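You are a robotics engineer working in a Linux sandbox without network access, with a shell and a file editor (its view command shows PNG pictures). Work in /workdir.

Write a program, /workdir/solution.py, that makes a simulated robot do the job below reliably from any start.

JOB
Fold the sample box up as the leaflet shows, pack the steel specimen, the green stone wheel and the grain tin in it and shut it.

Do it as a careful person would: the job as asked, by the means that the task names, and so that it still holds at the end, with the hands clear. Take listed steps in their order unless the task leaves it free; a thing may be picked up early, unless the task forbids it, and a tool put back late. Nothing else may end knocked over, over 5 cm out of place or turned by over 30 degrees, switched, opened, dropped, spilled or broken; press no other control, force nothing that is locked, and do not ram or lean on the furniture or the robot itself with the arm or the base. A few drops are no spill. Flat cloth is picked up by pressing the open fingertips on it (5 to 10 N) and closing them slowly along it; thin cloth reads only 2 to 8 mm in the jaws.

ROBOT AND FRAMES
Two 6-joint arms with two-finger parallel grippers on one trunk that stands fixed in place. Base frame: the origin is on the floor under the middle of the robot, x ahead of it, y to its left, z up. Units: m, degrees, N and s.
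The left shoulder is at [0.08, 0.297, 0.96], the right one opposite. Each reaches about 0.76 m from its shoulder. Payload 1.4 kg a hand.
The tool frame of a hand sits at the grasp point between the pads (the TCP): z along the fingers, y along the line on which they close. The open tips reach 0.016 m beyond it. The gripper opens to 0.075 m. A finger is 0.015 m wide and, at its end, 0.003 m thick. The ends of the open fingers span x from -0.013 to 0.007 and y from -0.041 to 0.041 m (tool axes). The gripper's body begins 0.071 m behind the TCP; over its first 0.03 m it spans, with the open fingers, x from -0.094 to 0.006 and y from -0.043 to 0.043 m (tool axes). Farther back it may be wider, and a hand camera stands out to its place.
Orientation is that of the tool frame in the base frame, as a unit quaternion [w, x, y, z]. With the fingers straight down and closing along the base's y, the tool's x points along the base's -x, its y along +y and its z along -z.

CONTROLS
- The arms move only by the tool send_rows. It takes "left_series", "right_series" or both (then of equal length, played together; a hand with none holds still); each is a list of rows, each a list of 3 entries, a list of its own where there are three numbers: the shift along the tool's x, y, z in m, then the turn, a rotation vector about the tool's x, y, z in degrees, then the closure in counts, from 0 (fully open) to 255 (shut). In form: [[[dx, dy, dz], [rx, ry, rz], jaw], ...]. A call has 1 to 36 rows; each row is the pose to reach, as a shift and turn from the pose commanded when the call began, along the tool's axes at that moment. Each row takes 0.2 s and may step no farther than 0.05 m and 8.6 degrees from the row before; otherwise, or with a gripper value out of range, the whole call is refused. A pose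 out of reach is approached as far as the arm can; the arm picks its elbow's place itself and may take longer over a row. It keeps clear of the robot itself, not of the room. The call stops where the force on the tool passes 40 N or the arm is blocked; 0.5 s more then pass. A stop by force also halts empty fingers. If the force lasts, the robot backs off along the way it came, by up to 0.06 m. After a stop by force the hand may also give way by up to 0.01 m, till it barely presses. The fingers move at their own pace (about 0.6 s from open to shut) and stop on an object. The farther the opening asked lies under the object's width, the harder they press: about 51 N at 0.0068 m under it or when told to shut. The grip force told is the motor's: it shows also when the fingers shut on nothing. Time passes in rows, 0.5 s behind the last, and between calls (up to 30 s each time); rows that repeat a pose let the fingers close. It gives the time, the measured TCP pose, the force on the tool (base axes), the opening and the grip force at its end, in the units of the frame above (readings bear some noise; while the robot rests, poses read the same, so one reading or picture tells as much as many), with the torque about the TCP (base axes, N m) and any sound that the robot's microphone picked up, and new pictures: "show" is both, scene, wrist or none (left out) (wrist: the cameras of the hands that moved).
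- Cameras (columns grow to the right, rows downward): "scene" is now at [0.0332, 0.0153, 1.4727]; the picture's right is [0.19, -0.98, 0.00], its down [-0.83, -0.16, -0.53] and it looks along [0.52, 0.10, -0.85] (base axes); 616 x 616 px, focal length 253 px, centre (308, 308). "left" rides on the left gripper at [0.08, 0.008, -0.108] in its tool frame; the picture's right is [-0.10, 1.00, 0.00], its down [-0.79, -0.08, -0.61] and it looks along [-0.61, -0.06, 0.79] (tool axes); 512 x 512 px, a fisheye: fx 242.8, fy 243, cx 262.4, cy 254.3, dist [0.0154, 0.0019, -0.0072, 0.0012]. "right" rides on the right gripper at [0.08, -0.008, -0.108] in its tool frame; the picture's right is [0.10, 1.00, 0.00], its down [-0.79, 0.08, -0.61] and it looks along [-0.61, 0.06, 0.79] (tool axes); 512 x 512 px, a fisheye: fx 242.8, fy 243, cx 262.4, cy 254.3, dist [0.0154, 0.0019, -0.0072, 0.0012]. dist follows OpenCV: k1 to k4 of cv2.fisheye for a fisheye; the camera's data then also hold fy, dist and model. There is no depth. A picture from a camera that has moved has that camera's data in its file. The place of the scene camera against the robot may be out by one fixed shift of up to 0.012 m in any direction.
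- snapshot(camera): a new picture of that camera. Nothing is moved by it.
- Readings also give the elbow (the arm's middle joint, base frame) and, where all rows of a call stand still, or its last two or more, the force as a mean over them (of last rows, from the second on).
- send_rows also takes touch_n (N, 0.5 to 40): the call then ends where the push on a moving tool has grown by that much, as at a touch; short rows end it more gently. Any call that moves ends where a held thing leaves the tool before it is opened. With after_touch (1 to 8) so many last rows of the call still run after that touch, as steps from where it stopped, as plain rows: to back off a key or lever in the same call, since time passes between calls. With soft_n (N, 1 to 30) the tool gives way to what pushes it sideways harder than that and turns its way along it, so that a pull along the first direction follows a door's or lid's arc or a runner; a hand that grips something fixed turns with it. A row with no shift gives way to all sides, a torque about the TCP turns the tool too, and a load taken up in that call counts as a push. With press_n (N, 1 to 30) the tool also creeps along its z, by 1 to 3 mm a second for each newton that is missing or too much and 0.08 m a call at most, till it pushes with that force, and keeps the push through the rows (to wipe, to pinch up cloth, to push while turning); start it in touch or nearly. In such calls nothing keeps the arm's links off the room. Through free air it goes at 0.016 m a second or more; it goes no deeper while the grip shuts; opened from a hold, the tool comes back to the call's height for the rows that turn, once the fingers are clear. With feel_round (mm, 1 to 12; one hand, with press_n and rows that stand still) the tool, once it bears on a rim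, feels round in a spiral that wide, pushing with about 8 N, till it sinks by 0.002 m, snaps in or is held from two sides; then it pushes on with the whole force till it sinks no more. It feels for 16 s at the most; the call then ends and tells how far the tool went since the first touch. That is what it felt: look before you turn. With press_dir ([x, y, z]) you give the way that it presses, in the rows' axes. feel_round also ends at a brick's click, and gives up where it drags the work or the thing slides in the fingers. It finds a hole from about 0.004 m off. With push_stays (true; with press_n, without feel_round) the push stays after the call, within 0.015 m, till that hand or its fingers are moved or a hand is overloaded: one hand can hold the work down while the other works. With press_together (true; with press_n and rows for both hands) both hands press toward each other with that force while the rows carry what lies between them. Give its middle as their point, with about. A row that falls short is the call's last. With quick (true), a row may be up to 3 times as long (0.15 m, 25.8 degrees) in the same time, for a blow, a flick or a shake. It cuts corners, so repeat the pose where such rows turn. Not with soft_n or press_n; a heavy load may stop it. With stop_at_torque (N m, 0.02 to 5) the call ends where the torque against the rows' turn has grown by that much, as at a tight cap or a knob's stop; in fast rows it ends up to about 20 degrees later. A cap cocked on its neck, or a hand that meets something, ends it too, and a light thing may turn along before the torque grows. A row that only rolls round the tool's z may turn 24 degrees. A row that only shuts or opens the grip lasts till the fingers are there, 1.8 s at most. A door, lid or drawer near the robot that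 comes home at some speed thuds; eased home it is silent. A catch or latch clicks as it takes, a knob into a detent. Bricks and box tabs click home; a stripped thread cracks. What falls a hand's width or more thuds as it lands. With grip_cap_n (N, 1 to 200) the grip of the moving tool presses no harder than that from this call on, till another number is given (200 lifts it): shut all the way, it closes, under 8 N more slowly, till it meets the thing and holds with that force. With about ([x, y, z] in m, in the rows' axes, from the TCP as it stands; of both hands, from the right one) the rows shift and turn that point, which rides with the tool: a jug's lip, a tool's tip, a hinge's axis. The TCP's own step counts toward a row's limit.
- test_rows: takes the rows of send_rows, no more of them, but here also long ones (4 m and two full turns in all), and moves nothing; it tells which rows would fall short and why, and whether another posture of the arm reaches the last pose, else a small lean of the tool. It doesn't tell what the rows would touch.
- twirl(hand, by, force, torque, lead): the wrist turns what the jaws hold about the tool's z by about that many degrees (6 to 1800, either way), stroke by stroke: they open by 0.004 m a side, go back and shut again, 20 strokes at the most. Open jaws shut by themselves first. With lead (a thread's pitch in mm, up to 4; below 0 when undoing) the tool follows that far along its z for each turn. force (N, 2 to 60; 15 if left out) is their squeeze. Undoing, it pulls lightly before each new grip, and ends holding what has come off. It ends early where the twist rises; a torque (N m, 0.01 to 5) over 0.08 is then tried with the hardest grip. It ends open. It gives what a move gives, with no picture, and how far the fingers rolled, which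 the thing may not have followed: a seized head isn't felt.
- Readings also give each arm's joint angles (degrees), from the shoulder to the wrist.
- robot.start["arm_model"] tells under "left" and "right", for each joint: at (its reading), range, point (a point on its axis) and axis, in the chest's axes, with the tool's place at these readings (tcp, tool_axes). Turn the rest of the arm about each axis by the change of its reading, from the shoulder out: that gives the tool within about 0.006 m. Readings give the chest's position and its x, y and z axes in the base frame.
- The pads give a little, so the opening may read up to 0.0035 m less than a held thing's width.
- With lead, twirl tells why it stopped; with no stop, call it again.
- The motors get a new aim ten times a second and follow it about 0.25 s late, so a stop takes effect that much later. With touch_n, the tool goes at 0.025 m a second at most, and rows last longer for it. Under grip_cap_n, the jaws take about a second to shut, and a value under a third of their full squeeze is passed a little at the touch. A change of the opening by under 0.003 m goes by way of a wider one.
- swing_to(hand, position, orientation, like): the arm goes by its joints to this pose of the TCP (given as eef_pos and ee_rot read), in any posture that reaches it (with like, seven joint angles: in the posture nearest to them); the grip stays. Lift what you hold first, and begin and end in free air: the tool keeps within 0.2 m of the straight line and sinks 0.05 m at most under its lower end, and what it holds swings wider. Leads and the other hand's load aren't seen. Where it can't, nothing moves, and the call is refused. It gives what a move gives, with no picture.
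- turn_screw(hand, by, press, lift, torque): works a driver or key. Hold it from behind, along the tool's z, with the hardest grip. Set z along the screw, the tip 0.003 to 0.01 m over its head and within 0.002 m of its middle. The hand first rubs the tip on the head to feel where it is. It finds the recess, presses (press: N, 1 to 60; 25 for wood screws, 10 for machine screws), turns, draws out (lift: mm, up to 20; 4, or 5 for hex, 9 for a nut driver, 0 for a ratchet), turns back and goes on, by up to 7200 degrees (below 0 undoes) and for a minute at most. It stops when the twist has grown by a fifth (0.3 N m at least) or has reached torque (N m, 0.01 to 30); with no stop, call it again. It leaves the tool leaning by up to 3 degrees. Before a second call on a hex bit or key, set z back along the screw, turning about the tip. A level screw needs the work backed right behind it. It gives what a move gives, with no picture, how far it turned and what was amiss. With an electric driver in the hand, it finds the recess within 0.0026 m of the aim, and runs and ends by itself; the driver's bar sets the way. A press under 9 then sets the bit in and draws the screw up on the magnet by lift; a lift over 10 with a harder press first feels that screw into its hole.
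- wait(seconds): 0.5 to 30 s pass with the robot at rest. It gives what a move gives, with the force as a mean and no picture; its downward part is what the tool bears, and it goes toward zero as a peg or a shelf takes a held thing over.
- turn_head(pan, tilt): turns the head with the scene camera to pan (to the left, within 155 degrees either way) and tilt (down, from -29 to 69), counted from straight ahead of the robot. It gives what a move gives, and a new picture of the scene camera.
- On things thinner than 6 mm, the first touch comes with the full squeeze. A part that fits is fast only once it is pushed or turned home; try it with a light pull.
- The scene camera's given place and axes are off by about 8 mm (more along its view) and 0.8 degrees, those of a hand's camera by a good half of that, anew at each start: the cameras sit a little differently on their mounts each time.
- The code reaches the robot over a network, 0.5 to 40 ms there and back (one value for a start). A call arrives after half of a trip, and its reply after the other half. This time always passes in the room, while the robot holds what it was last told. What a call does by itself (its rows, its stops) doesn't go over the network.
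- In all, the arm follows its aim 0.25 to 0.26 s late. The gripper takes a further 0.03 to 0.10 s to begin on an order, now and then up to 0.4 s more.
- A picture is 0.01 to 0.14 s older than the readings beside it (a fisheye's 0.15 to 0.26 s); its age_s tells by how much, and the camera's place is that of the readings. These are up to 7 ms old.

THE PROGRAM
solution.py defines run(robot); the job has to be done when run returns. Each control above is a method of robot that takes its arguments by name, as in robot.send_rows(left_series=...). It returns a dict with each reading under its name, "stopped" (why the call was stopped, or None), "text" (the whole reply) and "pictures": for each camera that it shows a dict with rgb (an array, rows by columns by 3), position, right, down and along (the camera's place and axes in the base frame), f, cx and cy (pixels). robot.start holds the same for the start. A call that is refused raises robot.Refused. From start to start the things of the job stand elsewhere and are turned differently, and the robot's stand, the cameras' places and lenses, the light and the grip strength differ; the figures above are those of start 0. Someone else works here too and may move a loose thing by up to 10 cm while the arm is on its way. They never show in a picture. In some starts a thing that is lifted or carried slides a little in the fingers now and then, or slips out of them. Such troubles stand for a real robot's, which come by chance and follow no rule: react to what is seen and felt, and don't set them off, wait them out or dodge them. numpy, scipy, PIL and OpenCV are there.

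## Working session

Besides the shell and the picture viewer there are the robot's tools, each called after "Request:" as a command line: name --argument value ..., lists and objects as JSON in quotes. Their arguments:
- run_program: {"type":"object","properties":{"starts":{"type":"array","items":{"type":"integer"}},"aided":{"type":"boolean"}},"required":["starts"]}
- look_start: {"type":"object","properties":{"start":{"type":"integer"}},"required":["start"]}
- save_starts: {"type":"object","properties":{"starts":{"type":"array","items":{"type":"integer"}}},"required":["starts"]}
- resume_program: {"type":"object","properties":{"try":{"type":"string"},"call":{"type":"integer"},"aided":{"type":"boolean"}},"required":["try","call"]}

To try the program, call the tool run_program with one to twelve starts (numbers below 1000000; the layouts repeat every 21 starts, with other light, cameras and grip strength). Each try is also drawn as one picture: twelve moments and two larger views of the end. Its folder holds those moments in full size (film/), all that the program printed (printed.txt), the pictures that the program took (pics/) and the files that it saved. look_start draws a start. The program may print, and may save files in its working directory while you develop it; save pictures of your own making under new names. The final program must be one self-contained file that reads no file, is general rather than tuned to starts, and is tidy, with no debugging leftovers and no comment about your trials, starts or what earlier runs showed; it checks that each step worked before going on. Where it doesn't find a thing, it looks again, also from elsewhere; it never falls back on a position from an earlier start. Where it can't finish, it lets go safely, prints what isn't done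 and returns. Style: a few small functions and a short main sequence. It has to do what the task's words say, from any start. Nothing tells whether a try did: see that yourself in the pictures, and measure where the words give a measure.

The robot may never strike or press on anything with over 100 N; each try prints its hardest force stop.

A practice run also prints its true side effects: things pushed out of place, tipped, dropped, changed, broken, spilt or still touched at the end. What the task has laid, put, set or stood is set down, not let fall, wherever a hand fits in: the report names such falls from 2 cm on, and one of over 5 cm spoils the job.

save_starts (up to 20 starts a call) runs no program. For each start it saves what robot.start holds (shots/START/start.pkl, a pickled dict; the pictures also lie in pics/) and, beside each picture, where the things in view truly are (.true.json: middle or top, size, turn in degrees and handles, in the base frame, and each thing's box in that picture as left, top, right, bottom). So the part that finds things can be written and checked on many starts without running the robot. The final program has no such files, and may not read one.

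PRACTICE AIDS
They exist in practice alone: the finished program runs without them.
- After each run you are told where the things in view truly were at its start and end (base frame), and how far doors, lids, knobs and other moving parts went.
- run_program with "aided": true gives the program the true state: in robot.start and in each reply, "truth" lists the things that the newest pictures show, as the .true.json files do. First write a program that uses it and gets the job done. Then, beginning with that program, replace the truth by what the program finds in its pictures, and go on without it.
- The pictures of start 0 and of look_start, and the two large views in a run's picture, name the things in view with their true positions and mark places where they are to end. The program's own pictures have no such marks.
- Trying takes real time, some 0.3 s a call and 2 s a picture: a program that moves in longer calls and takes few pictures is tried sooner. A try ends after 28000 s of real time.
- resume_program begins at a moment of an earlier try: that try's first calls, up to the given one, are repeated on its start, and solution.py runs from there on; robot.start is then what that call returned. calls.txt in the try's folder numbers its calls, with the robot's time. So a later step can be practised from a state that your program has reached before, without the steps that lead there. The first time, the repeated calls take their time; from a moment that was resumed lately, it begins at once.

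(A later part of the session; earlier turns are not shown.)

Request:
run_program --starts '[0,1,3,9,11,12,13,14]' --aided true

```text
start 0: the program ran to its end; ended at 587 s after 332 calls; force stops 0; side effects: none; picture: runs/076_start0/film.png
truly, at the start (base frame, m): sample box middle [0.495, 0.217, 0.741], turned 147.0 degrees; steel specimen middle [0.62, -0.164, 0.75], turned -50.0 degrees; sample box inside top [0.494, 0.215, 0.743], turned 147.0 degrees; green stone wheel middle [0.452, -0.206, 0.749], turned -73.0 degrees; grain tin middle [0.541, 0.446, 0.749], turned 117.0 degrees; sample box lid flap middle [0.349, -0.013, 0.741], turned to 0.0 degrees (shut 90.0, open 0.0); sample box right back ear middle [0.355, 0.193, 0.741], turned to 0.0 degrees (shut 90.0, open 0.0); sample box right side middle [0.406, 0.274, 0.741], turned to 0.0 degrees (shut 90.0, open 0.0); sample box right lid wing middle [0.313, 0.109, 0.741], turned to 0.0 degrees (shut 90.0, open 0.0); sample box lid middle [0.395, 0.06, 0.741], turned to -0.0 degrees (shut 90.0, open 0.0); sample box left lid wing middle [0.473, 0.006, 0.741], turned to 0.0 degrees (shut 90.0, open 0.0); sample box back wall middle [0.443, 0.136, 0.741], turned to -0.0 degrees (shut 90.0, open 0.0); sample box right front ear middle [0.458, 0.356, 0.741], turned to -0.0 degrees (shut 90.0, open 0.0); sample box front wall middle [0.546, 0.298, 0.741], turned to -0.0 degrees (shut 90.0, open 0.0); sample box wall top middle [0.561, 0.321, 0.741], turned to -0.0 degrees (shut 90.0, open 0.0); sample box left back ear middle [0.533, 0.08, 0.741], turned to 0.0 degrees (shut 90.0, open 0.0)
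truly, at the end (base frame, m): sample box middle [0.401, 0.057, 0.741], turned 180.0 degrees; sample box wall top middle [0.401, 0.126, 0.79], turned to 81.6 degrees (shut 90.0, open 0.0); sample box front wall middle [0.401, 0.129, 0.766], turned to 89.5 degrees (shut 90.0, open 0.0); sample box inner wall middle [0.401, 0.122, 0.767], turned to 97.4 degrees (shut 90.0, open 0.0); sample box lid flap middle [0.401, 0.117, 0.765], turned to 85.2 degrees (shut 90.0, open 0.0); sample box right side middle [0.319, 0.058, 0.766], turned to 89.7 degrees (shut 90.0, open 0.0); sample box right lid wing middle [0.324, 0.053, 0.769], turned to 88.8 degrees (shut 90.0, open 0.0); sample box lid middle [0.401, 0.05, 0.787], turned to 94.5 degrees (shut 90.0, open 0.0); sample box left side middle [0.483, 0.056, 0.766], turned to 89.7 degrees (shut 90.0, open 0.0); sample box right back ear middle [0.346, -0.011, 0.766], turned to 89.4 degrees (shut 90.0, open 0.0); sample box back wall middle [0.4, -0.016, 0.766], turned to 87.5 degrees (shut 90.0, open 0.0)
truly, parts that move: sample box lid flap turns from 90 (shut) to 0 (open) degrees: 0 at the start, 0 to 111.4 on the way, 85.2 at the end; sample box right back ear turns from 90 (shut) to 0 (open) degrees: 0 at the start, -35.5 to 151.7 on the way, 89.4 at the end; sample box right side turns from 90 (shut) to 0 (open) degrees: 0 at the start, 0 to 150.2 on the way, 89.7 at the end; sample box right lid wing turns from 90 (shut) to 0 (open) degrees: 0 at the start, 0 to 153.4 on the way, 88.8 at the end; sample box lid turns from 90 (shut) to 0 (open) degrees: -0 at the start, -6.6 to 94.5 on the way, 94.5 at the end; sample box left lid wing turns from 90 (shut) to 0 (open) degrees: 0 at the start, 0 to 154.8 on the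 way, 88.7 at the end; sample box back wall turns from 90 (shut) to 0 (open) degrees: -0 at the start, -5.4 to 90.5 on the way, 87.5 at the end; sample box right front ear turns from 90 (shut) to 0 (open) degrees: -0 at the start, -35 to 141.6 on the way, 89.6 at the end

start 1: the program ran to its end; ended at 654 s after 368 calls; force stops 0; side effects: none; picture: runs/076_start1/film.png
truly, at the start (base frame, m): sample box middle [0.327, 0.007, 0.741], turned 151.0 degrees; steel specimen middle [0.34, -0.325, 0.75], turned 123.0 degrees; sample box inside top [0.327, 0.005, 0.743], turned 151.0 degrees; green stone wheel middle [0.448, -0.263, 0.749], turned 102.0 degrees; grain tin middle [0.252, 0.206, 0.749], turned -16.0 degrees; sample box right side middle [0.235, 0.057, 0.741], turned to -0.0 degrees (shut 90.0, open 0.0); sample box left lid wing middle [0.321, -0.205, 0.741], turned to 0.0 degrees (shut 90.0, open 0.0); sample box right front ear middle [0.281, 0.143, 0.741], turned to -0.0 degrees (shut 90.0, open 0.0); sample box right back ear middle [0.189, -0.026, 0.741], turned to 0.0 degrees (shut 90.0, open 0.0); sample box lid middle [0.238, -0.157, 0.741], turned to -0.0 degrees (shut 90.0, open 0.0); sample box left back ear middle [0.375, -0.127, 0.741], turned to 0.0 degrees (shut 90.0, open 0.0); sample box front wall middle [0.373, 0.091, 0.741], turned to -0.0 degrees (shut 90.0, open 0.0); sample box back wall middle [0.282, -0.077, 0.741], turned to -0.0 degrees (shut 90.0, open 0.0); sample box lid flap middle [0.197, -0.232, 0.741], turned to 0.0 degrees (shut 90.0, open 0.0); sample box wall top middle [0.386, 0.115, 0.741], turned to -0.0 degrees (shut 90.0, open 0.0); sample box inner wall middle [0.399, 0.139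, 0.741], turned to 0.0 degrees (shut 90.0, open 0.0)
truly, at the end (base frame, m): sample box wall top middle [0.39, 0.128, 0.79], turned to 85.0 degrees (shut 90.0, open 0.0); sample box front wall middle [0.39, 0.131, 0.766], turned to 89.4 degrees (shut 90.0, open 0.0); sample box inner wall middle [0.39, 0.124, 0.766], turned to 94.1 degrees (shut 90.0, open 0.0); sample box lid flap middle [0.39, 0.12, 0.767], turned to 85.8 degrees (shut 90.0, open 0.0); sample box right side middle [0.31, 0.058, 0.766], turned to 89.6 degrees (shut 90.0, open 0.0); sample box right lid wing middle [0.314, 0.053, 0.77], turned to 87.8 degrees (shut 90.0, open 0.0); sample box lid middle [0.392, 0.052, 0.788], turned to 93.9 degrees (shut 90.0, open 0.0); sample box left side middle [0.473, 0.061, 0.766], turned to 89.9 degrees (shut 90.0, open 0.0); sample box right back ear middle [0.338, -0.01, 0.766], turned to 89.4 degrees (shut 90.0, open 0.0); sample box back wall middle [0.393, -0.013, 0.766], turned to 87.4 degrees (shut 90.0, open 0.0)
truly, parts that move: sample box right side turns from 90 (shut) to 0 (open) degrees: -0 at the start, -0 to 150.5 on the way, 89.6 at the end; sample box left lid wing turns from 90 (shut) to 0 (open) degrees: 0 at the start, 0 to 156 on the way, 91 at the end; sample box right front ear turns from 90 (shut) to 0 (open) degrees: -0 at the start, -36.2 to 140.8 on the way, 89.6 at the end; sample box right back ear turns from 90 (shut) to 0 (open) degrees: 0 at the start, -36.7 to 151.4 on the way, 89.4 at the end; sample box lid turns from 90 (shut) to 0 (open) degrees: -0 at the start, -6.8 to 93.9 on the way, 93.9 at the end; sample box left back ear turns from 90 (shut) to 0 (open) degrees: 0 at the start, -52.3 to 151.5 on the way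, 88.3 at the end; sample box front wall turns from 90 (shut) to 0 (open) degrees: -0 at the start, -2.3 to 90.7 on the way, 89.4 at the end; sample box back wall turns from 90 (shut) to 0 (open) degrees: -0 at the start, -6.2 to 90.5 on the way, 87.4 at the end

start 3: the program ran to its end; ended at 860 s after 469 calls; force stops 0; side effects: none; picture: runs/076_start3/film.png
truly, at the start (base frame, m): sample box middle [0.37, 0.044, 0.741], turned -155.0 degrees; steel specimen middle [0.47, -0.364, 0.75], turned 123.0 degrees; sample box inside top [0.371, 0.042, 0.743], turned -155.0 degrees; green stone wheel middle [0.255, -0.16, 0.749], turned 13.0 degrees; grain tin middle [0.266, 0.233, 0.749], turned -144.0 degrees; sample box right lid wing middle [0.365, -0.168, 0.741], turned to 0.0 degrees (shut 90.0, open 0.0); sample box front wall middle [0.329, 0.131, 0.741], turned to -0.0 degrees (shut 90.0, open 0.0); sample box wall top middle [0.318, 0.155, 0.741], turned to -0.0 degrees (shut 90.0, open 0.0); sample box right front ear middle [0.233, 0.087, 0.741], turned to -0.0 degrees (shut 90.0, open 0.0); sample box inner wall middle [0.306, 0.18, 0.741], turned to 0.0 degrees (shut 90.0, open 0.0); sample box right side middle [0.275, -0.001, 0.741], turned to -0.0 degrees (shut 90.0, open 0.0); sample box right back ear middle [0.315, -0.087, 0.741], turned to 0.0 degrees (shut 90.0, open 0.0); sample box lid middle [0.45, -0.125, 0.741], turned to 0.0 degrees (shut 90.0, open 0.0); sample box left front ear middle [0.424, 0.177, 0.741], turned to -0.0 degrees (shut 90.0, open 0.0); sample box lid flap middle [0.486, -0.202, 0.741], turned to 0.0 degrees (shut 90.0, open 0.0); sample box left side middle [0.466, 0.089, 0.741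], turned to -0.0 degrees (shut 90.0, open 0.0)
truly, at the end (base frame, m): sample box middle [0.293, 0.318, 0.741], turned -171.0 degrees; steel specimen middle [0.297, 0.256, 0.753], turned -171.0 degrees; sample box inside top [0.294, 0.316, 0.743], turned -171.0 degrees; green stone wheel middle [0.26, 0.287, 0.752], turned -53.0 degrees; grain tin middle [0.328, 0.3, 0.752], turned 94.0 degrees; sample box right back ear middle [0.25, 0.239, 0.766], turned to 83.6 degrees (shut 90.0, open 0.0); sample box left back ear middle [0.359, 0.254, 0.766], turned to 79.7 degrees (shut 90.0, open 0.0); sample box wall top middle [0.283, 0.386, 0.79], turned to 86.4 degrees (shut 90.0, open 0.0); sample box right side middle [0.213, 0.305, 0.766], turned to 89.1 degrees (shut 90.0, open 0.0); sample box left side middle [0.375, 0.33, 0.766], turned to 88.9 degrees (shut 90.0, open 0.0); sample box inner wall middle [0.284, 0.382, 0.766], turned to 92.7 degrees (shut 90.0, open 0.0); sample box back wall middle [0.308, 0.224, 0.746], turned to 11.1 degrees (shut 90.0, open 0.0); sample box lid middle [0.317, 0.167, 0.808], turned to 48.3 degrees (shut 90.0, open 0.0); sample box front wall middle [0.283, 0.389, 0.766], turned to 89.4 degrees (shut 90.0, open 0.0); sample box right lid wing middle [0.236, 0.169, 0.82], turned to 82.8 degrees (shut 90.0, open 0.0); sample box left lid wing middle [0.391, 0.193, 0.82], turned to 89.8 degrees (shut 90.0, open 0.0)
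truly, parts that move: sample box right lid wing turns from 90 (shut) to 0 (open) degrees: 0 at the start, 0 to 153.2 on the way, 82.8 at the end; sample box front wall turns from 90 (shut) to 0 (open) degrees: -0 at the start, -7.6 to 91.1 on the way, 89.4 at the end; sample box wall top turns from 90 (shut) to 0 (open) degrees: -0 at the start, -0 to 96.2 on the way, 86.4 at the end; sample box right front ear turns from 90 (shut) to 0 (open) degrees: -0 at the start, -39.5 to 141.7 on the way, 89.6 at the end; sample box inner wall turns from 90 (shut) to 0 (open) degrees: 0 at the start, -0.1 to 107.7 on the way, 92.7 at the end; sample box right side turns from 90 (shut) to 0 (open) degrees: -0 at the start, -0 to 151.3 on the way, 89.1 at the end; sample box right back ear turns from 90 (shut) to 0 (open) degrees: 0 at the start, -40.1 to 151.1 on the way, 83.6 at the end; sample box lid turns from 90 (shut) to 0 (open) degrees: 0 at the start, -7.2 to 91 on the way, 48.3 at the end

start 9: the program ran to its end; ended at 624 s after 350 calls; force stops 0; side effects: none; picture: runs/076_start9/film.png
truly, at the start (base frame, m): sample box middle [0.512, 0.226, 0.741], turned 142.0 degrees; steel specimen middle [0.598, -0.126, 0.75], turned 11.0 degrees; sample box inside top [0.511, 0.225, 0.743], turned 142.0 degrees; green stone wheel middle [0.457, -0.194, 0.749], turned 179.0 degrees; grain tin middle [0.432, 0.492, 0.749], turned 151.0 degrees; sample box right back ear middle [0.37, 0.216, 0.741], turned to 0.0 degrees (shut 90.0, open 0.0); sample box right lid wing middle [0.321, 0.135, 0.741], turned to 0.0 degrees (shut 90.0, open 0.0); sample box lid flap middle [0.345, 0.012, 0.741], turned to 0.0 degrees (shut 90.0, open 0.0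); sample box right side middle [0.428, 0.291, 0.741], turned to 0.0 degrees (shut 90.0, open 0.0); sample box back wall middle [0.453, 0.151, 0.741], turned to -0.0 degrees (shut 90.0, open 0.0); sample box lid middle [0.397, 0.079, 0.741], turned to 0.0 degrees (shut 90.0, open 0.0); sample box right front ear middle [0.488, 0.368, 0.741], turned to -0.0 degrees (shut 90.0, open 0.0); sample box left lid wing middle [0.471, 0.019, 0.741], turned to 0.0 degrees (shut 90.0, open 0.0); sample box left back ear middle [0.537, 0.086, 0.741], turned to 0.0 degrees (shut 90.0, open 0.0); sample box front wall middle [0.571, 0.302, 0.741], turned to -0.0 degrees (shut 90.0, open 0.0); sample box left side middle [0.595, 0.161, 0.741], turned to -0.0 degrees (shut 90.0, open 0.0)
truly, at the end (base frame, m): sample box wall top middle [0.405, 0.117, 0.79], turned to 83.7 degrees (shut 90.0, open 0.0); sample box front wall middle [0.405, 0.121, 0.766], turned to 89.4 degrees (shut 90.0, open 0.0); sample box inner wall middle [0.405, 0.113, 0.767], turned to 95.4 degrees (shut 90.0, open 0.0); sample box lid flap middle [0.405, 0.109, 0.765], turned to 85.1 degrees (shut 90.0, open 0.0); sample box right side middle [0.322, 0.051, 0.766], turned to 89.7 degrees (shut 90.0, open 0.0); sample box right lid wing middle [0.326, 0.046, 0.769], turned to 87.8 degrees (shut 90.0, open 0.0); sample box lid middle [0.404, 0.042, 0.787], turned to 94.6 degrees (shut 90.0, open 0.0); sample box right back ear middle [0.348, -0.018, 0.766], turned to 89.4 degrees (shut 90.0, open 0.0); sample box left side middle [0.485, 0.047, 0.766], turned to 89.9 degrees (shut 90.0, open 0.0); sample box back wall middle [0.402, -0.024, 0.766], turned to 87.5 degrees (shut 90.0, open 0.0)
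truly, parts that move: sample box right back ear turns from 90 (shut) to 0 (open) degrees: 0 at the start, -38.9 to 150.7 on the way, 89.4 at the end; sample box right lid wing turns from 90 (shut) to 0 (open) degrees: 0 at the start, 0 to 152.7 on the way, 87.8 at the end; sample box lid flap turns from 90 (shut) to 0 (open) degrees: 0 at the start, 0 to 110.1 on the way, 85.1 at the end; sample box right side turns from 90 (shut) to 0 (open) degrees: 0 at the start, 0 to 151.1 on the way, 89.7 at the end; sample box back wall turns from 90 (shut) to 0 (open) degrees: -0 at the start, -5.1 to 90.5 on the way, 87.5 at the end; sample box lid turns from 90 (shut) to 0 (open) degrees: 0 at the start, -7.2 to 94.6 on the way, 94.6 at the end; sample box right front ear turns from 90 (shut) to 0 (open) degrees: -0 at the start, -38.4 to 141.9 on the way, 89.6 at the end; sample box left lid wing turns from 90 (shut) to 0 (open) degrees: 0 at the start, 0 to 155.6 on the way, 89.6 at the end

start 11: the program ran to its end; ended at 457 s after 268 calls; force stops 0; side effects: sample box is still touched; sample box inner is still touched; picture: runs/076_start11/film.png
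truly, at the start (base frame, m): sample box middle [0.3, 0.027, 0.741], turned -29.0 degrees; steel specimen middle [0.249, -0.16, 0.75], turned -20.0 degrees; sample box inside top [0.301, 0.029, 0.743], turned -29.0 degrees; green stone wheel middle [0.425, -0.192, 0.749], turned -172.0 degrees; grain tin middle [0.288, 0.423, 0.749], turned -62.0 degrees; sample box right front ear middle [0.346, -0.109, 0.741], turned to -0.0 degrees (shut 90.0, open 0.0); sample box wall top middle [0.241, -0.08, 0.741], turned to -0.0 degrees (shut 90.0, open 0.0); sample box inner wall middle [0.228, -0.104, 0.741], turned to 0.0 degrees (shut 90.0, open 0.0); sample box front wall middle [0.254, -0.056, 0.741], turned to -0.0 degrees (shut 90.0, open 0.0); sample box right side middle [0.393, -0.023, 0.741], turned to -0.0 degrees (shut 90.0, open 0.0); sample box left back ear middle [0.254, 0.162, 0.741], turned to 0.0 degrees (shut 90.0, open 0.0); sample box back wall middle [0.346, 0.111, 0.741], turned to -0.0 degrees (shut 90.0, open 0.0); sample box left lid wing middle [0.308, 0.239, 0.741], turned to 0.0 degrees (shut 90.0, open 0.0); sample box lid middle [0.39, 0.191, 0.741], turned to -0.0 degrees (shut 90.0, open 0.0); sample box left side middle [0.208, 0.078, 0.741], turned to -0.0 degrees (shut 90.0, open 0.0); sample box left front ear middle [0.161, -0.007, 0.741], turned to -0.0 degrees (shut 90.0, open 0.0)
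truly, at the end (base frame, m): sample box middle [0.356, 0.09, 0.741], turned -9.0 degrees; steel specimen middle [0.266, -0.323, 0.75], turned 0.0 degrees; sample box inside top [0.356, 0.092, 0.743], turned -9.0 degrees; green stone wheel middle [0.524, -0.315, 0.749], turned -135.0 degrees; sample box front wall middle [0.344, 0.02, 0.766], turned to 90.4 degrees (shut 90.0, open 0.0); sample box inner wall middle [0.346, 0.027, 0.77], turned to 119.9 degrees (shut 90.0, open 0.0); sample box wall top middle [0.345, 0.023, 0.791], turned to 56.3 degrees (shut 90.0, open 0.0); sample box left front ear middle [0.293, 0.031, 0.766], turned to 89.9 degrees (shut 90.0, open 0.0); sample box right front ear middle [0.397, 0.014, 0.766], turned to 89.9 degrees (shut 90.0, open 0.0); sample box left back ear middle [0.313, 0.168, 0.766], turned to 87.2 degrees (shut 90.0, open 0.0); sample box back wall middle [0.372, 0.184, 0.741], turned to 0.1 degrees (shut 90.0, open 0.0); sample box right back ear middle [0.422, 0.15, 0.766], turned to 85.5 degrees (shut 90.0, open 0.0); sample box left side middle [0.275, 0.103, 0.766], turned to 89.4 degrees (shut 90.0, open 0.0); sample box right side middle [0.437, 0.077, 0.766], turned to 89.7 degrees (shut 90.0, open 0.0); sample box lid middle [0.386, 0.274, 0.742], turned to -0.0 degrees (shut 90.0, open 0.0); sample box left lid wing middle [0.293, 0.292, 0.742], turned to 0.8 degrees (shut 90.0, open 0.0)
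truly, parts that move: sample box right front ear turns from 90 (shut) to 0 (open) degrees: -0 at the start, -46.1 to 142.2 on the way, 89.9 at the end; sample box wall top turns from 90 (shut) to 0 (open) degrees: -0 at the start, -0.1 to 60.4 on the way, 56.3 at the end; sample box inner wall turns from 90 (shut) to 0 (open) degrees: 0 at the start, -0.1 to 130.2 on the way, 119.9 at the end; sample box front wall turns from 90 (shut) to 0 (open) degrees: -0 at the start, -1.6 to 90.7 on the way, 90.4 at the end; sample box right side turns from 90 (shut) to 0 (open) degrees: -0 at the start, -0 to 153.6 on the way, 89.7 at the end; sample box left back ear turns from 90 (shut) to 0 (open) degrees: 0 at the start, -34.1 to 151.9 on the way, 87.2 at the end; sample box back wall turns from 90 (shut) to 0 (open) degrees: -0 at the start, -0.8 to 4.9 on the way, 0.1 at the end; sample box left lid wing turns from 90 (shut) to 0 (open) degrees: 0 at the start, 0 to 1 on the way, 0.8 at the end

start 12: the program ran to its end; ended at 554 s after 311 calls; force stops 0; side effects: none; picture: runs/076_start12/film.png
truly, at the start (base frame, m): sample box middle [0.43, 0.06, 0.741], turned -4.0 degrees; steel specimen middle [0.324, -0.35, 0.75], turned -97.0 degrees; sample box inside top [0.43, 0.062, 0.743], turned -4.0 degrees; green stone wheel middle [0.525, -0.265, 0.749], turned 171.0 degrees; grain tin middle [0.44, 0.485, 0.749], turned 126.0 degrees; sample box left front ear middle [0.317, -0.029, 0.741], turned to -0.0 degrees (shut 90.0, open 0.0); sample box inner wall middle [0.418, -0.089, 0.741], turned to 0.0 degrees (shut 90.0, open 0.0); sample box wall top middle [0.42, -0.063, 0.741], turned to -0.0 degrees (shut 90.0, open 0.0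); sample box front wall middle [0.422, -0.035, 0.741], turned to -0.0 degrees (shut 90.0, open 0.0); sample box left side middle [0.324, 0.068, 0.741], turned to -0.0 degrees (shut 90.0, open 0.0); sample box right front ear middle [0.528, -0.045, 0.741], turned to -0.0 degrees (shut 90.0, open 0.0); sample box left lid wing middle [0.349, 0.256, 0.741], turned to 0.0 degrees (shut 90.0, open 0.0); sample box lid flap middle [0.45, 0.332, 0.741], turned to 0.0 degrees (shut 90.0, open 0.0); sample box left back ear middle [0.331, 0.163, 0.741], turned to 0.0 degrees (shut 90.0, open 0.0); sample box right side middle [0.535, 0.052, 0.741], turned to -0.0 degrees (shut 90.0, open 0.0); sample box lid middle [0.443, 0.246, 0.741], turned to 0.0 degrees (shut 90.0, open 0.0)
truly, at the end (base frame, m): sample box middle [0.392, -0.053, 0.741], turned -1.0 degrees; steel specimen middle [0.384, -0.02, 0.753], turned -1.0 degrees; sample box inside top [0.392, -0.051, 0.743], turned -1.0 degrees; green stone wheel middle [0.359, -0.064, 0.752], turned -76.0 degrees; grain tin middle [0.419, -0.064, 0.752], turned 87.0 degrees; sample box wall top middle [0.39, -0.121, 0.79], turned to 84.2 degrees (shut 90.0, open 0.0); sample box left front ear middle [0.338, -0.12, 0.766], turned to 89.6 degrees (shut 90.0, open 0.0); sample box front wall middle [0.39, -0.125, 0.766], turned to 89.4 degrees (shut 90.0, open 0.0); sample box inner wall middle [0.39, -0.117, 0.767], turned to 94.9 degrees (shut 90.0, open 0.0); sample box lid flap middle [0.391, -0.113, 0.766], turned to 85.4 degrees (shut 90.0, open 0.0); sample box left side middle [0.31, -0.051, 0.766], turned to 89.7 degrees (shut 90.0, open 0.0); sample box left lid wing middle [0.314, -0.047, 0.769], turned to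 87.9 degrees (shut 90.0, open 0.0); sample box lid middle [0.392, -0.046, 0.787], turned to 94.3 degrees (shut 90.0, open 0.0); sample box left back ear middle [0.338, 0.017, 0.766], turned to 89.4 degrees (shut 90.0, open 0.0); sample box right side middle [0.473, -0.054, 0.766], turned to 89.7 degrees (shut 90.0, open 0.0); sample box right lid wing middle [0.469, -0.049, 0.769], turned to 90.1 degrees (shut 90.0, open 0.0)
truly, parts that move: sample box left front ear turns from 90 (shut) to 0 (open) degrees: -0 at the start, -39.1 to 141 on the way, 89.6 at the end; sample box inner wall turns from 90 (shut) to 0 (open) degrees: 0 at the start, 0 to 107.6 on the way, 94.9 at the end; sample box wall top turns from 90 (shut) to 0 (open) degrees: -0 at the start, -0 to 97.2 on the way, 84.2 at the end; sample box front wall turns from 90 (shut) to 0 (open) degrees: -0 at the start, -1.8 to 90.7 on the way, 89.4 at the end; sample box left side turns from 90 (shut) to 0 (open) degrees: -0 at the start, -0 to 151.2 on the way, 89.7 at the end; sample box right front ear turns from 90 (shut) to 0 (open) degrees: -0 at the start, -51.4 to 142 on the way, 89.6 at the end; sample box left lid wing turns from 90 (shut) to 0 (open) degrees: 0 at the start, 0 to 152.5 on the way, 87.9 at the end; sample box lid flap turns from 90 (shut) to 0 (open) degrees: 0 at the start, 0 to 112.7 on the way, 85.4 at the end

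start 13: the program ran to its end; ended at 584 s after 326 calls; force stops 0; side effects: none; picture: runs/076_start13/film.png
truly, at the start (base frame, m): sample box middle [0.41, -0.101, 0.741], turned 22.0 degrees; steel specimen middle [0.412, -0.404, 0.75], turned -140.0 degrees; sample box inside top [0.41, -0.099, 0.743], turned 22.0 degrees; green stone wheel middle [0.518, -0.356, 0.749], turned 3.0 degrees; grain tin middle [0.527, 0.344, 0.749], turned 48.0 degrees; sample box left lid wing middle [0.252, 0.039, 0.741], turned to 0.0 degrees (shut 90.0, open 0.0); sample box lid middle [0.341, 0.072, 0.741], turned to -0.0 degrees (shut 90.0, open 0.0); sample box left front ear middle [0.348, -0.231, 0.741], turned to -0.0 degrees (shut 90.0, open 0.0); sample box lid flap middle [0.309, 0.152, 0.741], turned to 0.0 degrees (shut 90.0, open 0.0); sample box left back ear middle [0.277, -0.052, 0.741], turned to 0.0 degrees (shut 90.0, open 0.0); sample box back wall middle [0.375, -0.012, 0.741], turned to -0.0 degrees (shut 90.0, open 0.0); sample box left side middle [0.312, -0.14, 0.741], turned to 0.0 degrees (shut 90.0, open 0.0); sample box right lid wing middle [0.428, 0.11, 0.741], turned to 0.0 degrees (shut 90.0, open 0.0); sample box wall top middle [0.456, -0.215, 0.741], turned to -0.0 degrees (shut 90.0, open 0.0); sample box front wall middle [0.446, -0.19, 0.741], turned to -0.0 degrees (shut 90.0, open 0.0); sample box inner wall middle [0.466, -0.24, 0.741], turned to -0.0 degrees (shut 90.0, open 0.0)
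truly, at the end (base frame, m): sample box middle [0.402, -0.044, 0.741], turned -1.0 degrees; steel specimen middle [0.398, -0.007, 0.753], turned -178.0 degrees; sample box inside top [0.402, -0.042, 0.743], turned -1.0 degrees; green stone wheel middle [0.366, -0.057, 0.752], turned 117.0 degrees; grain tin middle [0.426, -0.052, 0.752], turned -41.0 degrees; sample box wall top middle [0.401, -0.112, 0.79], turned to 82.2 degrees (shut 90.0, open 0.0); sample box left front ear middle [0.348, -0.111, 0.766], turned to 89.6 degrees (shut 90.0, open 0.0); sample box front wall middle [0.401, -0.116, 0.766], turned to 89.5 degrees (shut 90.0, open 0.0); sample box inner wall middle [0.401, -0.108, 0.767], turned to 96.9 degrees (shut 90.0, open 0.0); sample box left side middle [0.32, -0.043, 0.766], turned to 89.7 degrees (shut 90.0, open 0.0); sample box left lid wing middle [0.324, -0.038, 0.769], turned to 87.9 degrees (shut 90.0, open 0.0); sample box lid middle [0.402, -0.037, 0.787], turned to 94.6 degrees (shut 90.0, open 0.0); sample box left back ear middle [0.348, 0.025, 0.766], turned to 89.4 degrees (shut 90.0, open 0.0); sample box back wall middle [0.402, 0.029, 0.766], turned to 87.5 degrees (shut 90.0, open 0.0); sample box right side middle [0.483, -0.045, 0.766], turned to 89.7 degrees (shut 90.0, open 0.0); sample box right lid wing middle [0.479, -0.04, 0.769], turned to 89.8 degrees (shut 90.0, open 0.0)
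truly, parts that move: sample box left lid wing turns from 90 (shut) to 0 (open) degrees: 0 at the start, 0 to 153.5 on the way, 87.9 at the end; sample box lid turns from 90 (shut) to 0 (open) degrees: -0 at the start, -5.8 to 94.6 on the way, 94.6 at the end; sample box left front ear turns from 90 (shut) to 0 (open) degrees: -0 at the start, -35.7 to 141.3 on the way, 89.6 at the end; sample box lid flap turns from 90 (shut) to 0 (open) degrees: 0 at the start, 0 to 110.7 on the way, 85.1 at the end; sample box left back ear turns from 90 (shut) to 0 (open) degrees: 0 at the start, -36.2 to 151.7 on the way, 89.4 at the end; sample box back wall turns from 90 (shut) to 0 (open) degrees: -0 at the start, -6.5 to 90.5 on the way, 87.5 at the end; sample box left side turns from 90 (shut) to 0 (open) degrees: 0 at the start, 0 to 150.4 on the way, 89.7 at the end; sample box right lid wing turns from 90 (shut) to 0 (open) degrees: 0 at the start, 0 to 155.7 on the way, 89.8 at the end

start 14: the program ran to its end; ended at 377 s after 218 calls; force stops 0; side effects: sample box is still touched; sample box inner is still touched; picture: runs/076_start14/film.png
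truly, at the start (base frame, m): sample box middle [0.307, -0.033, 0.741], turned 0.0 degrees; steel specimen middle [0.213, -0.239, 0.75], turned 86.0 degrees; sample box inside top [0.307, -0.031, 0.743], turned 0.0 degrees; green stone wheel middle [0.581, -0.265, 0.749], turned 174.0 degrees; grain tin middle [0.338, 0.39, 0.749], turned -118.0 degrees; sample box inner wall middle [0.307, -0.183, 0.741], turned to 0.0 degrees (shut 90.0, open 0.0); sample box lid middle [0.306, 0.153, 0.741], turned to -0.0 degrees (shut 90.0, open 0.0); sample box wall top middle [0.307, -0.156, 0.741], turned to -0.0 degrees (shut 90.0, open 0.0); sample box back wall middle [0.306, 0.063, 0.741], turned to -0.0 degrees (shut 90.0, open 0.0); sample box front wall middle [0.307, -0.129, 0.741], turned to -0.0 degrees (shut 90.0, open 0.0); sample box right lid wing middle [0.401, 0.157, 0.741], turned to 0.0 degrees (shut 90.0, open 0.0); sample box right front ear middle [0.412, -0.13, 0.741], turned to -0.0 degrees (shut 90.0, open 0.0); sample box left lid wing middle [0.211, 0.156, 0.741], turned to 0.0 degrees (shut 90.0, open 0.0); sample box right back ear middle [0.412, 0.063, 0.741], turned to 0.0 degrees (shut 90.0, open 0.0); sample box left back ear middle [0.201, 0.062, 0.741], turned to 0.0 degrees (shut 90.0, open 0.0); sample box lid flap middle [0.306, 0.239, 0.741], turned to 0.0 degrees (shut 90.0, open 0.0)
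truly, at the end (base frame, m): sample box middle [0.349, 0.085, 0.741], turned -12.0 degrees; steel specimen middle [0.213, -0.239, 0.75], turned 86.0 degrees; sample box inside top [0.35, 0.086, 0.743], turned -12.0 degrees; green stone wheel middle [0.581, -0.265, 0.749], turned 174.0 degrees; grain tin middle [0.323, 0.478, 0.749], turned -100.0 degrees; sample box front wall middle [0.335, 0.015, 0.766], turned to 90.6 degrees (shut 90.0, open 0.0); sample box inner wall middle [0.336, 0.021, 0.769], turned to 120.2 degrees (shut 90.0, open 0.0); sample box wall top middle [0.335, 0.018, 0.791], turned to 59.1 degrees (shut 90.0, open 0.0); sample box left front ear middle [0.283, 0.029, 0.766], turned to 90.0 degrees (shut 90.0, open 0.0); sample box right front ear middle [0.387, 0.007, 0.766], turned to 90.0 degrees (shut 90.0, open 0.0); sample box left back ear middle [0.309, 0.164, 0.766], turned to 86.9 degrees (shut 90.0, open 0.0); sample box back wall middle [0.369, 0.178, 0.741], turned to 0.1 degrees (shut 90.0, open 0.0); sample box right back ear middle [0.418, 0.143, 0.766], turned to 83.4 degrees (shut 90.0, open 0.0); sample box left side middle [0.269, 0.101, 0.766], turned to 88.2 degrees (shut 90.0, open 0.0); sample box right side middle [0.43, 0.068, 0.766], turned to 88.2 degrees (shut 90.0, open 0.0); sample box lid middle [0.387, 0.267, 0.742], turned to -0.0 degrees (shut 90.0, open 0.0)
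truly, parts that move: sample box inner wall turns from 90 (shut) to 0 (open) degrees: 0 at the start, 0 to 123.5 on the way, 120.2 at the end; sample box lid turns from 90 (shut) to 0 (open) degrees: -0 at the start, -0.2 to 4.7 on the way, -0 at the end; sample box wall top turns from 90 (shut) to 0 (open) degrees: -0 at the start, -0 to 59.3 on the way, 59.1 at the end; sample box back wall turns from 90 (shut) to 0 (open) degrees: -0 at the start, -0.8 to 4.8 on the way, 0.1 at the end; sample box front wall turns from 90 (shut) to 0 (open) degrees: -0 at the start, -3.5 to 91 on the way, 90.6 at the end; sample box right lid wing turns from 90 (shut) to 0 (open) degrees: 0 at the start, 0 to 0.7 on the way, 0.7 at the end; sample box right front ear turns from 90 (shut) to 0 (open) degrees: -0 at the start, -42.7 to 133.8 on the way, 90 at the end; sample box left lid wing turns from 90 (shut) to 0 (open) degrees: 0 at the start, 0 to 1.2 on the way, 1.1 at the end
```

```bash
cd /workdir/w; cat h.sh; cat t.sh; wc -l src/*; ls /workdir | head -50
```

```text
#!/bin/bash
# h.sh run from to [exclude]: section of one log
sed -n "/$2/,/${3:-ZZZ}/p" /workdir/runs/$1/out.txt | grep -v "${4:-^station\|^hold [0-9]}" | sed 's/ y0 z0 t0//; s/ y0 z1 t0//; s/ box(/ b(/' | cut -c1-170
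#!/bin/bash
# t.sh nruns nlines: tails
date; for d in $(ls -d /workdir/runs/* | tail -${1:-1}); do echo "## $(basename $d) $(grep '====' $d/out.txt | tail -1)"; tail -${2:-3} $d/out.txt | cut -c1-${3:-200}; done
  251 src/a_geo.py
  131 src/b_rig.py
  151 src/c_see.py
  136 src/c_zfind.py
   78 src/c_ztrack.py
  852 src/d_job.py
   14 src/y_main.py
   87 src/z_dev.py
 1700 total
pics
runs
shots
solution.py
start0
w
```

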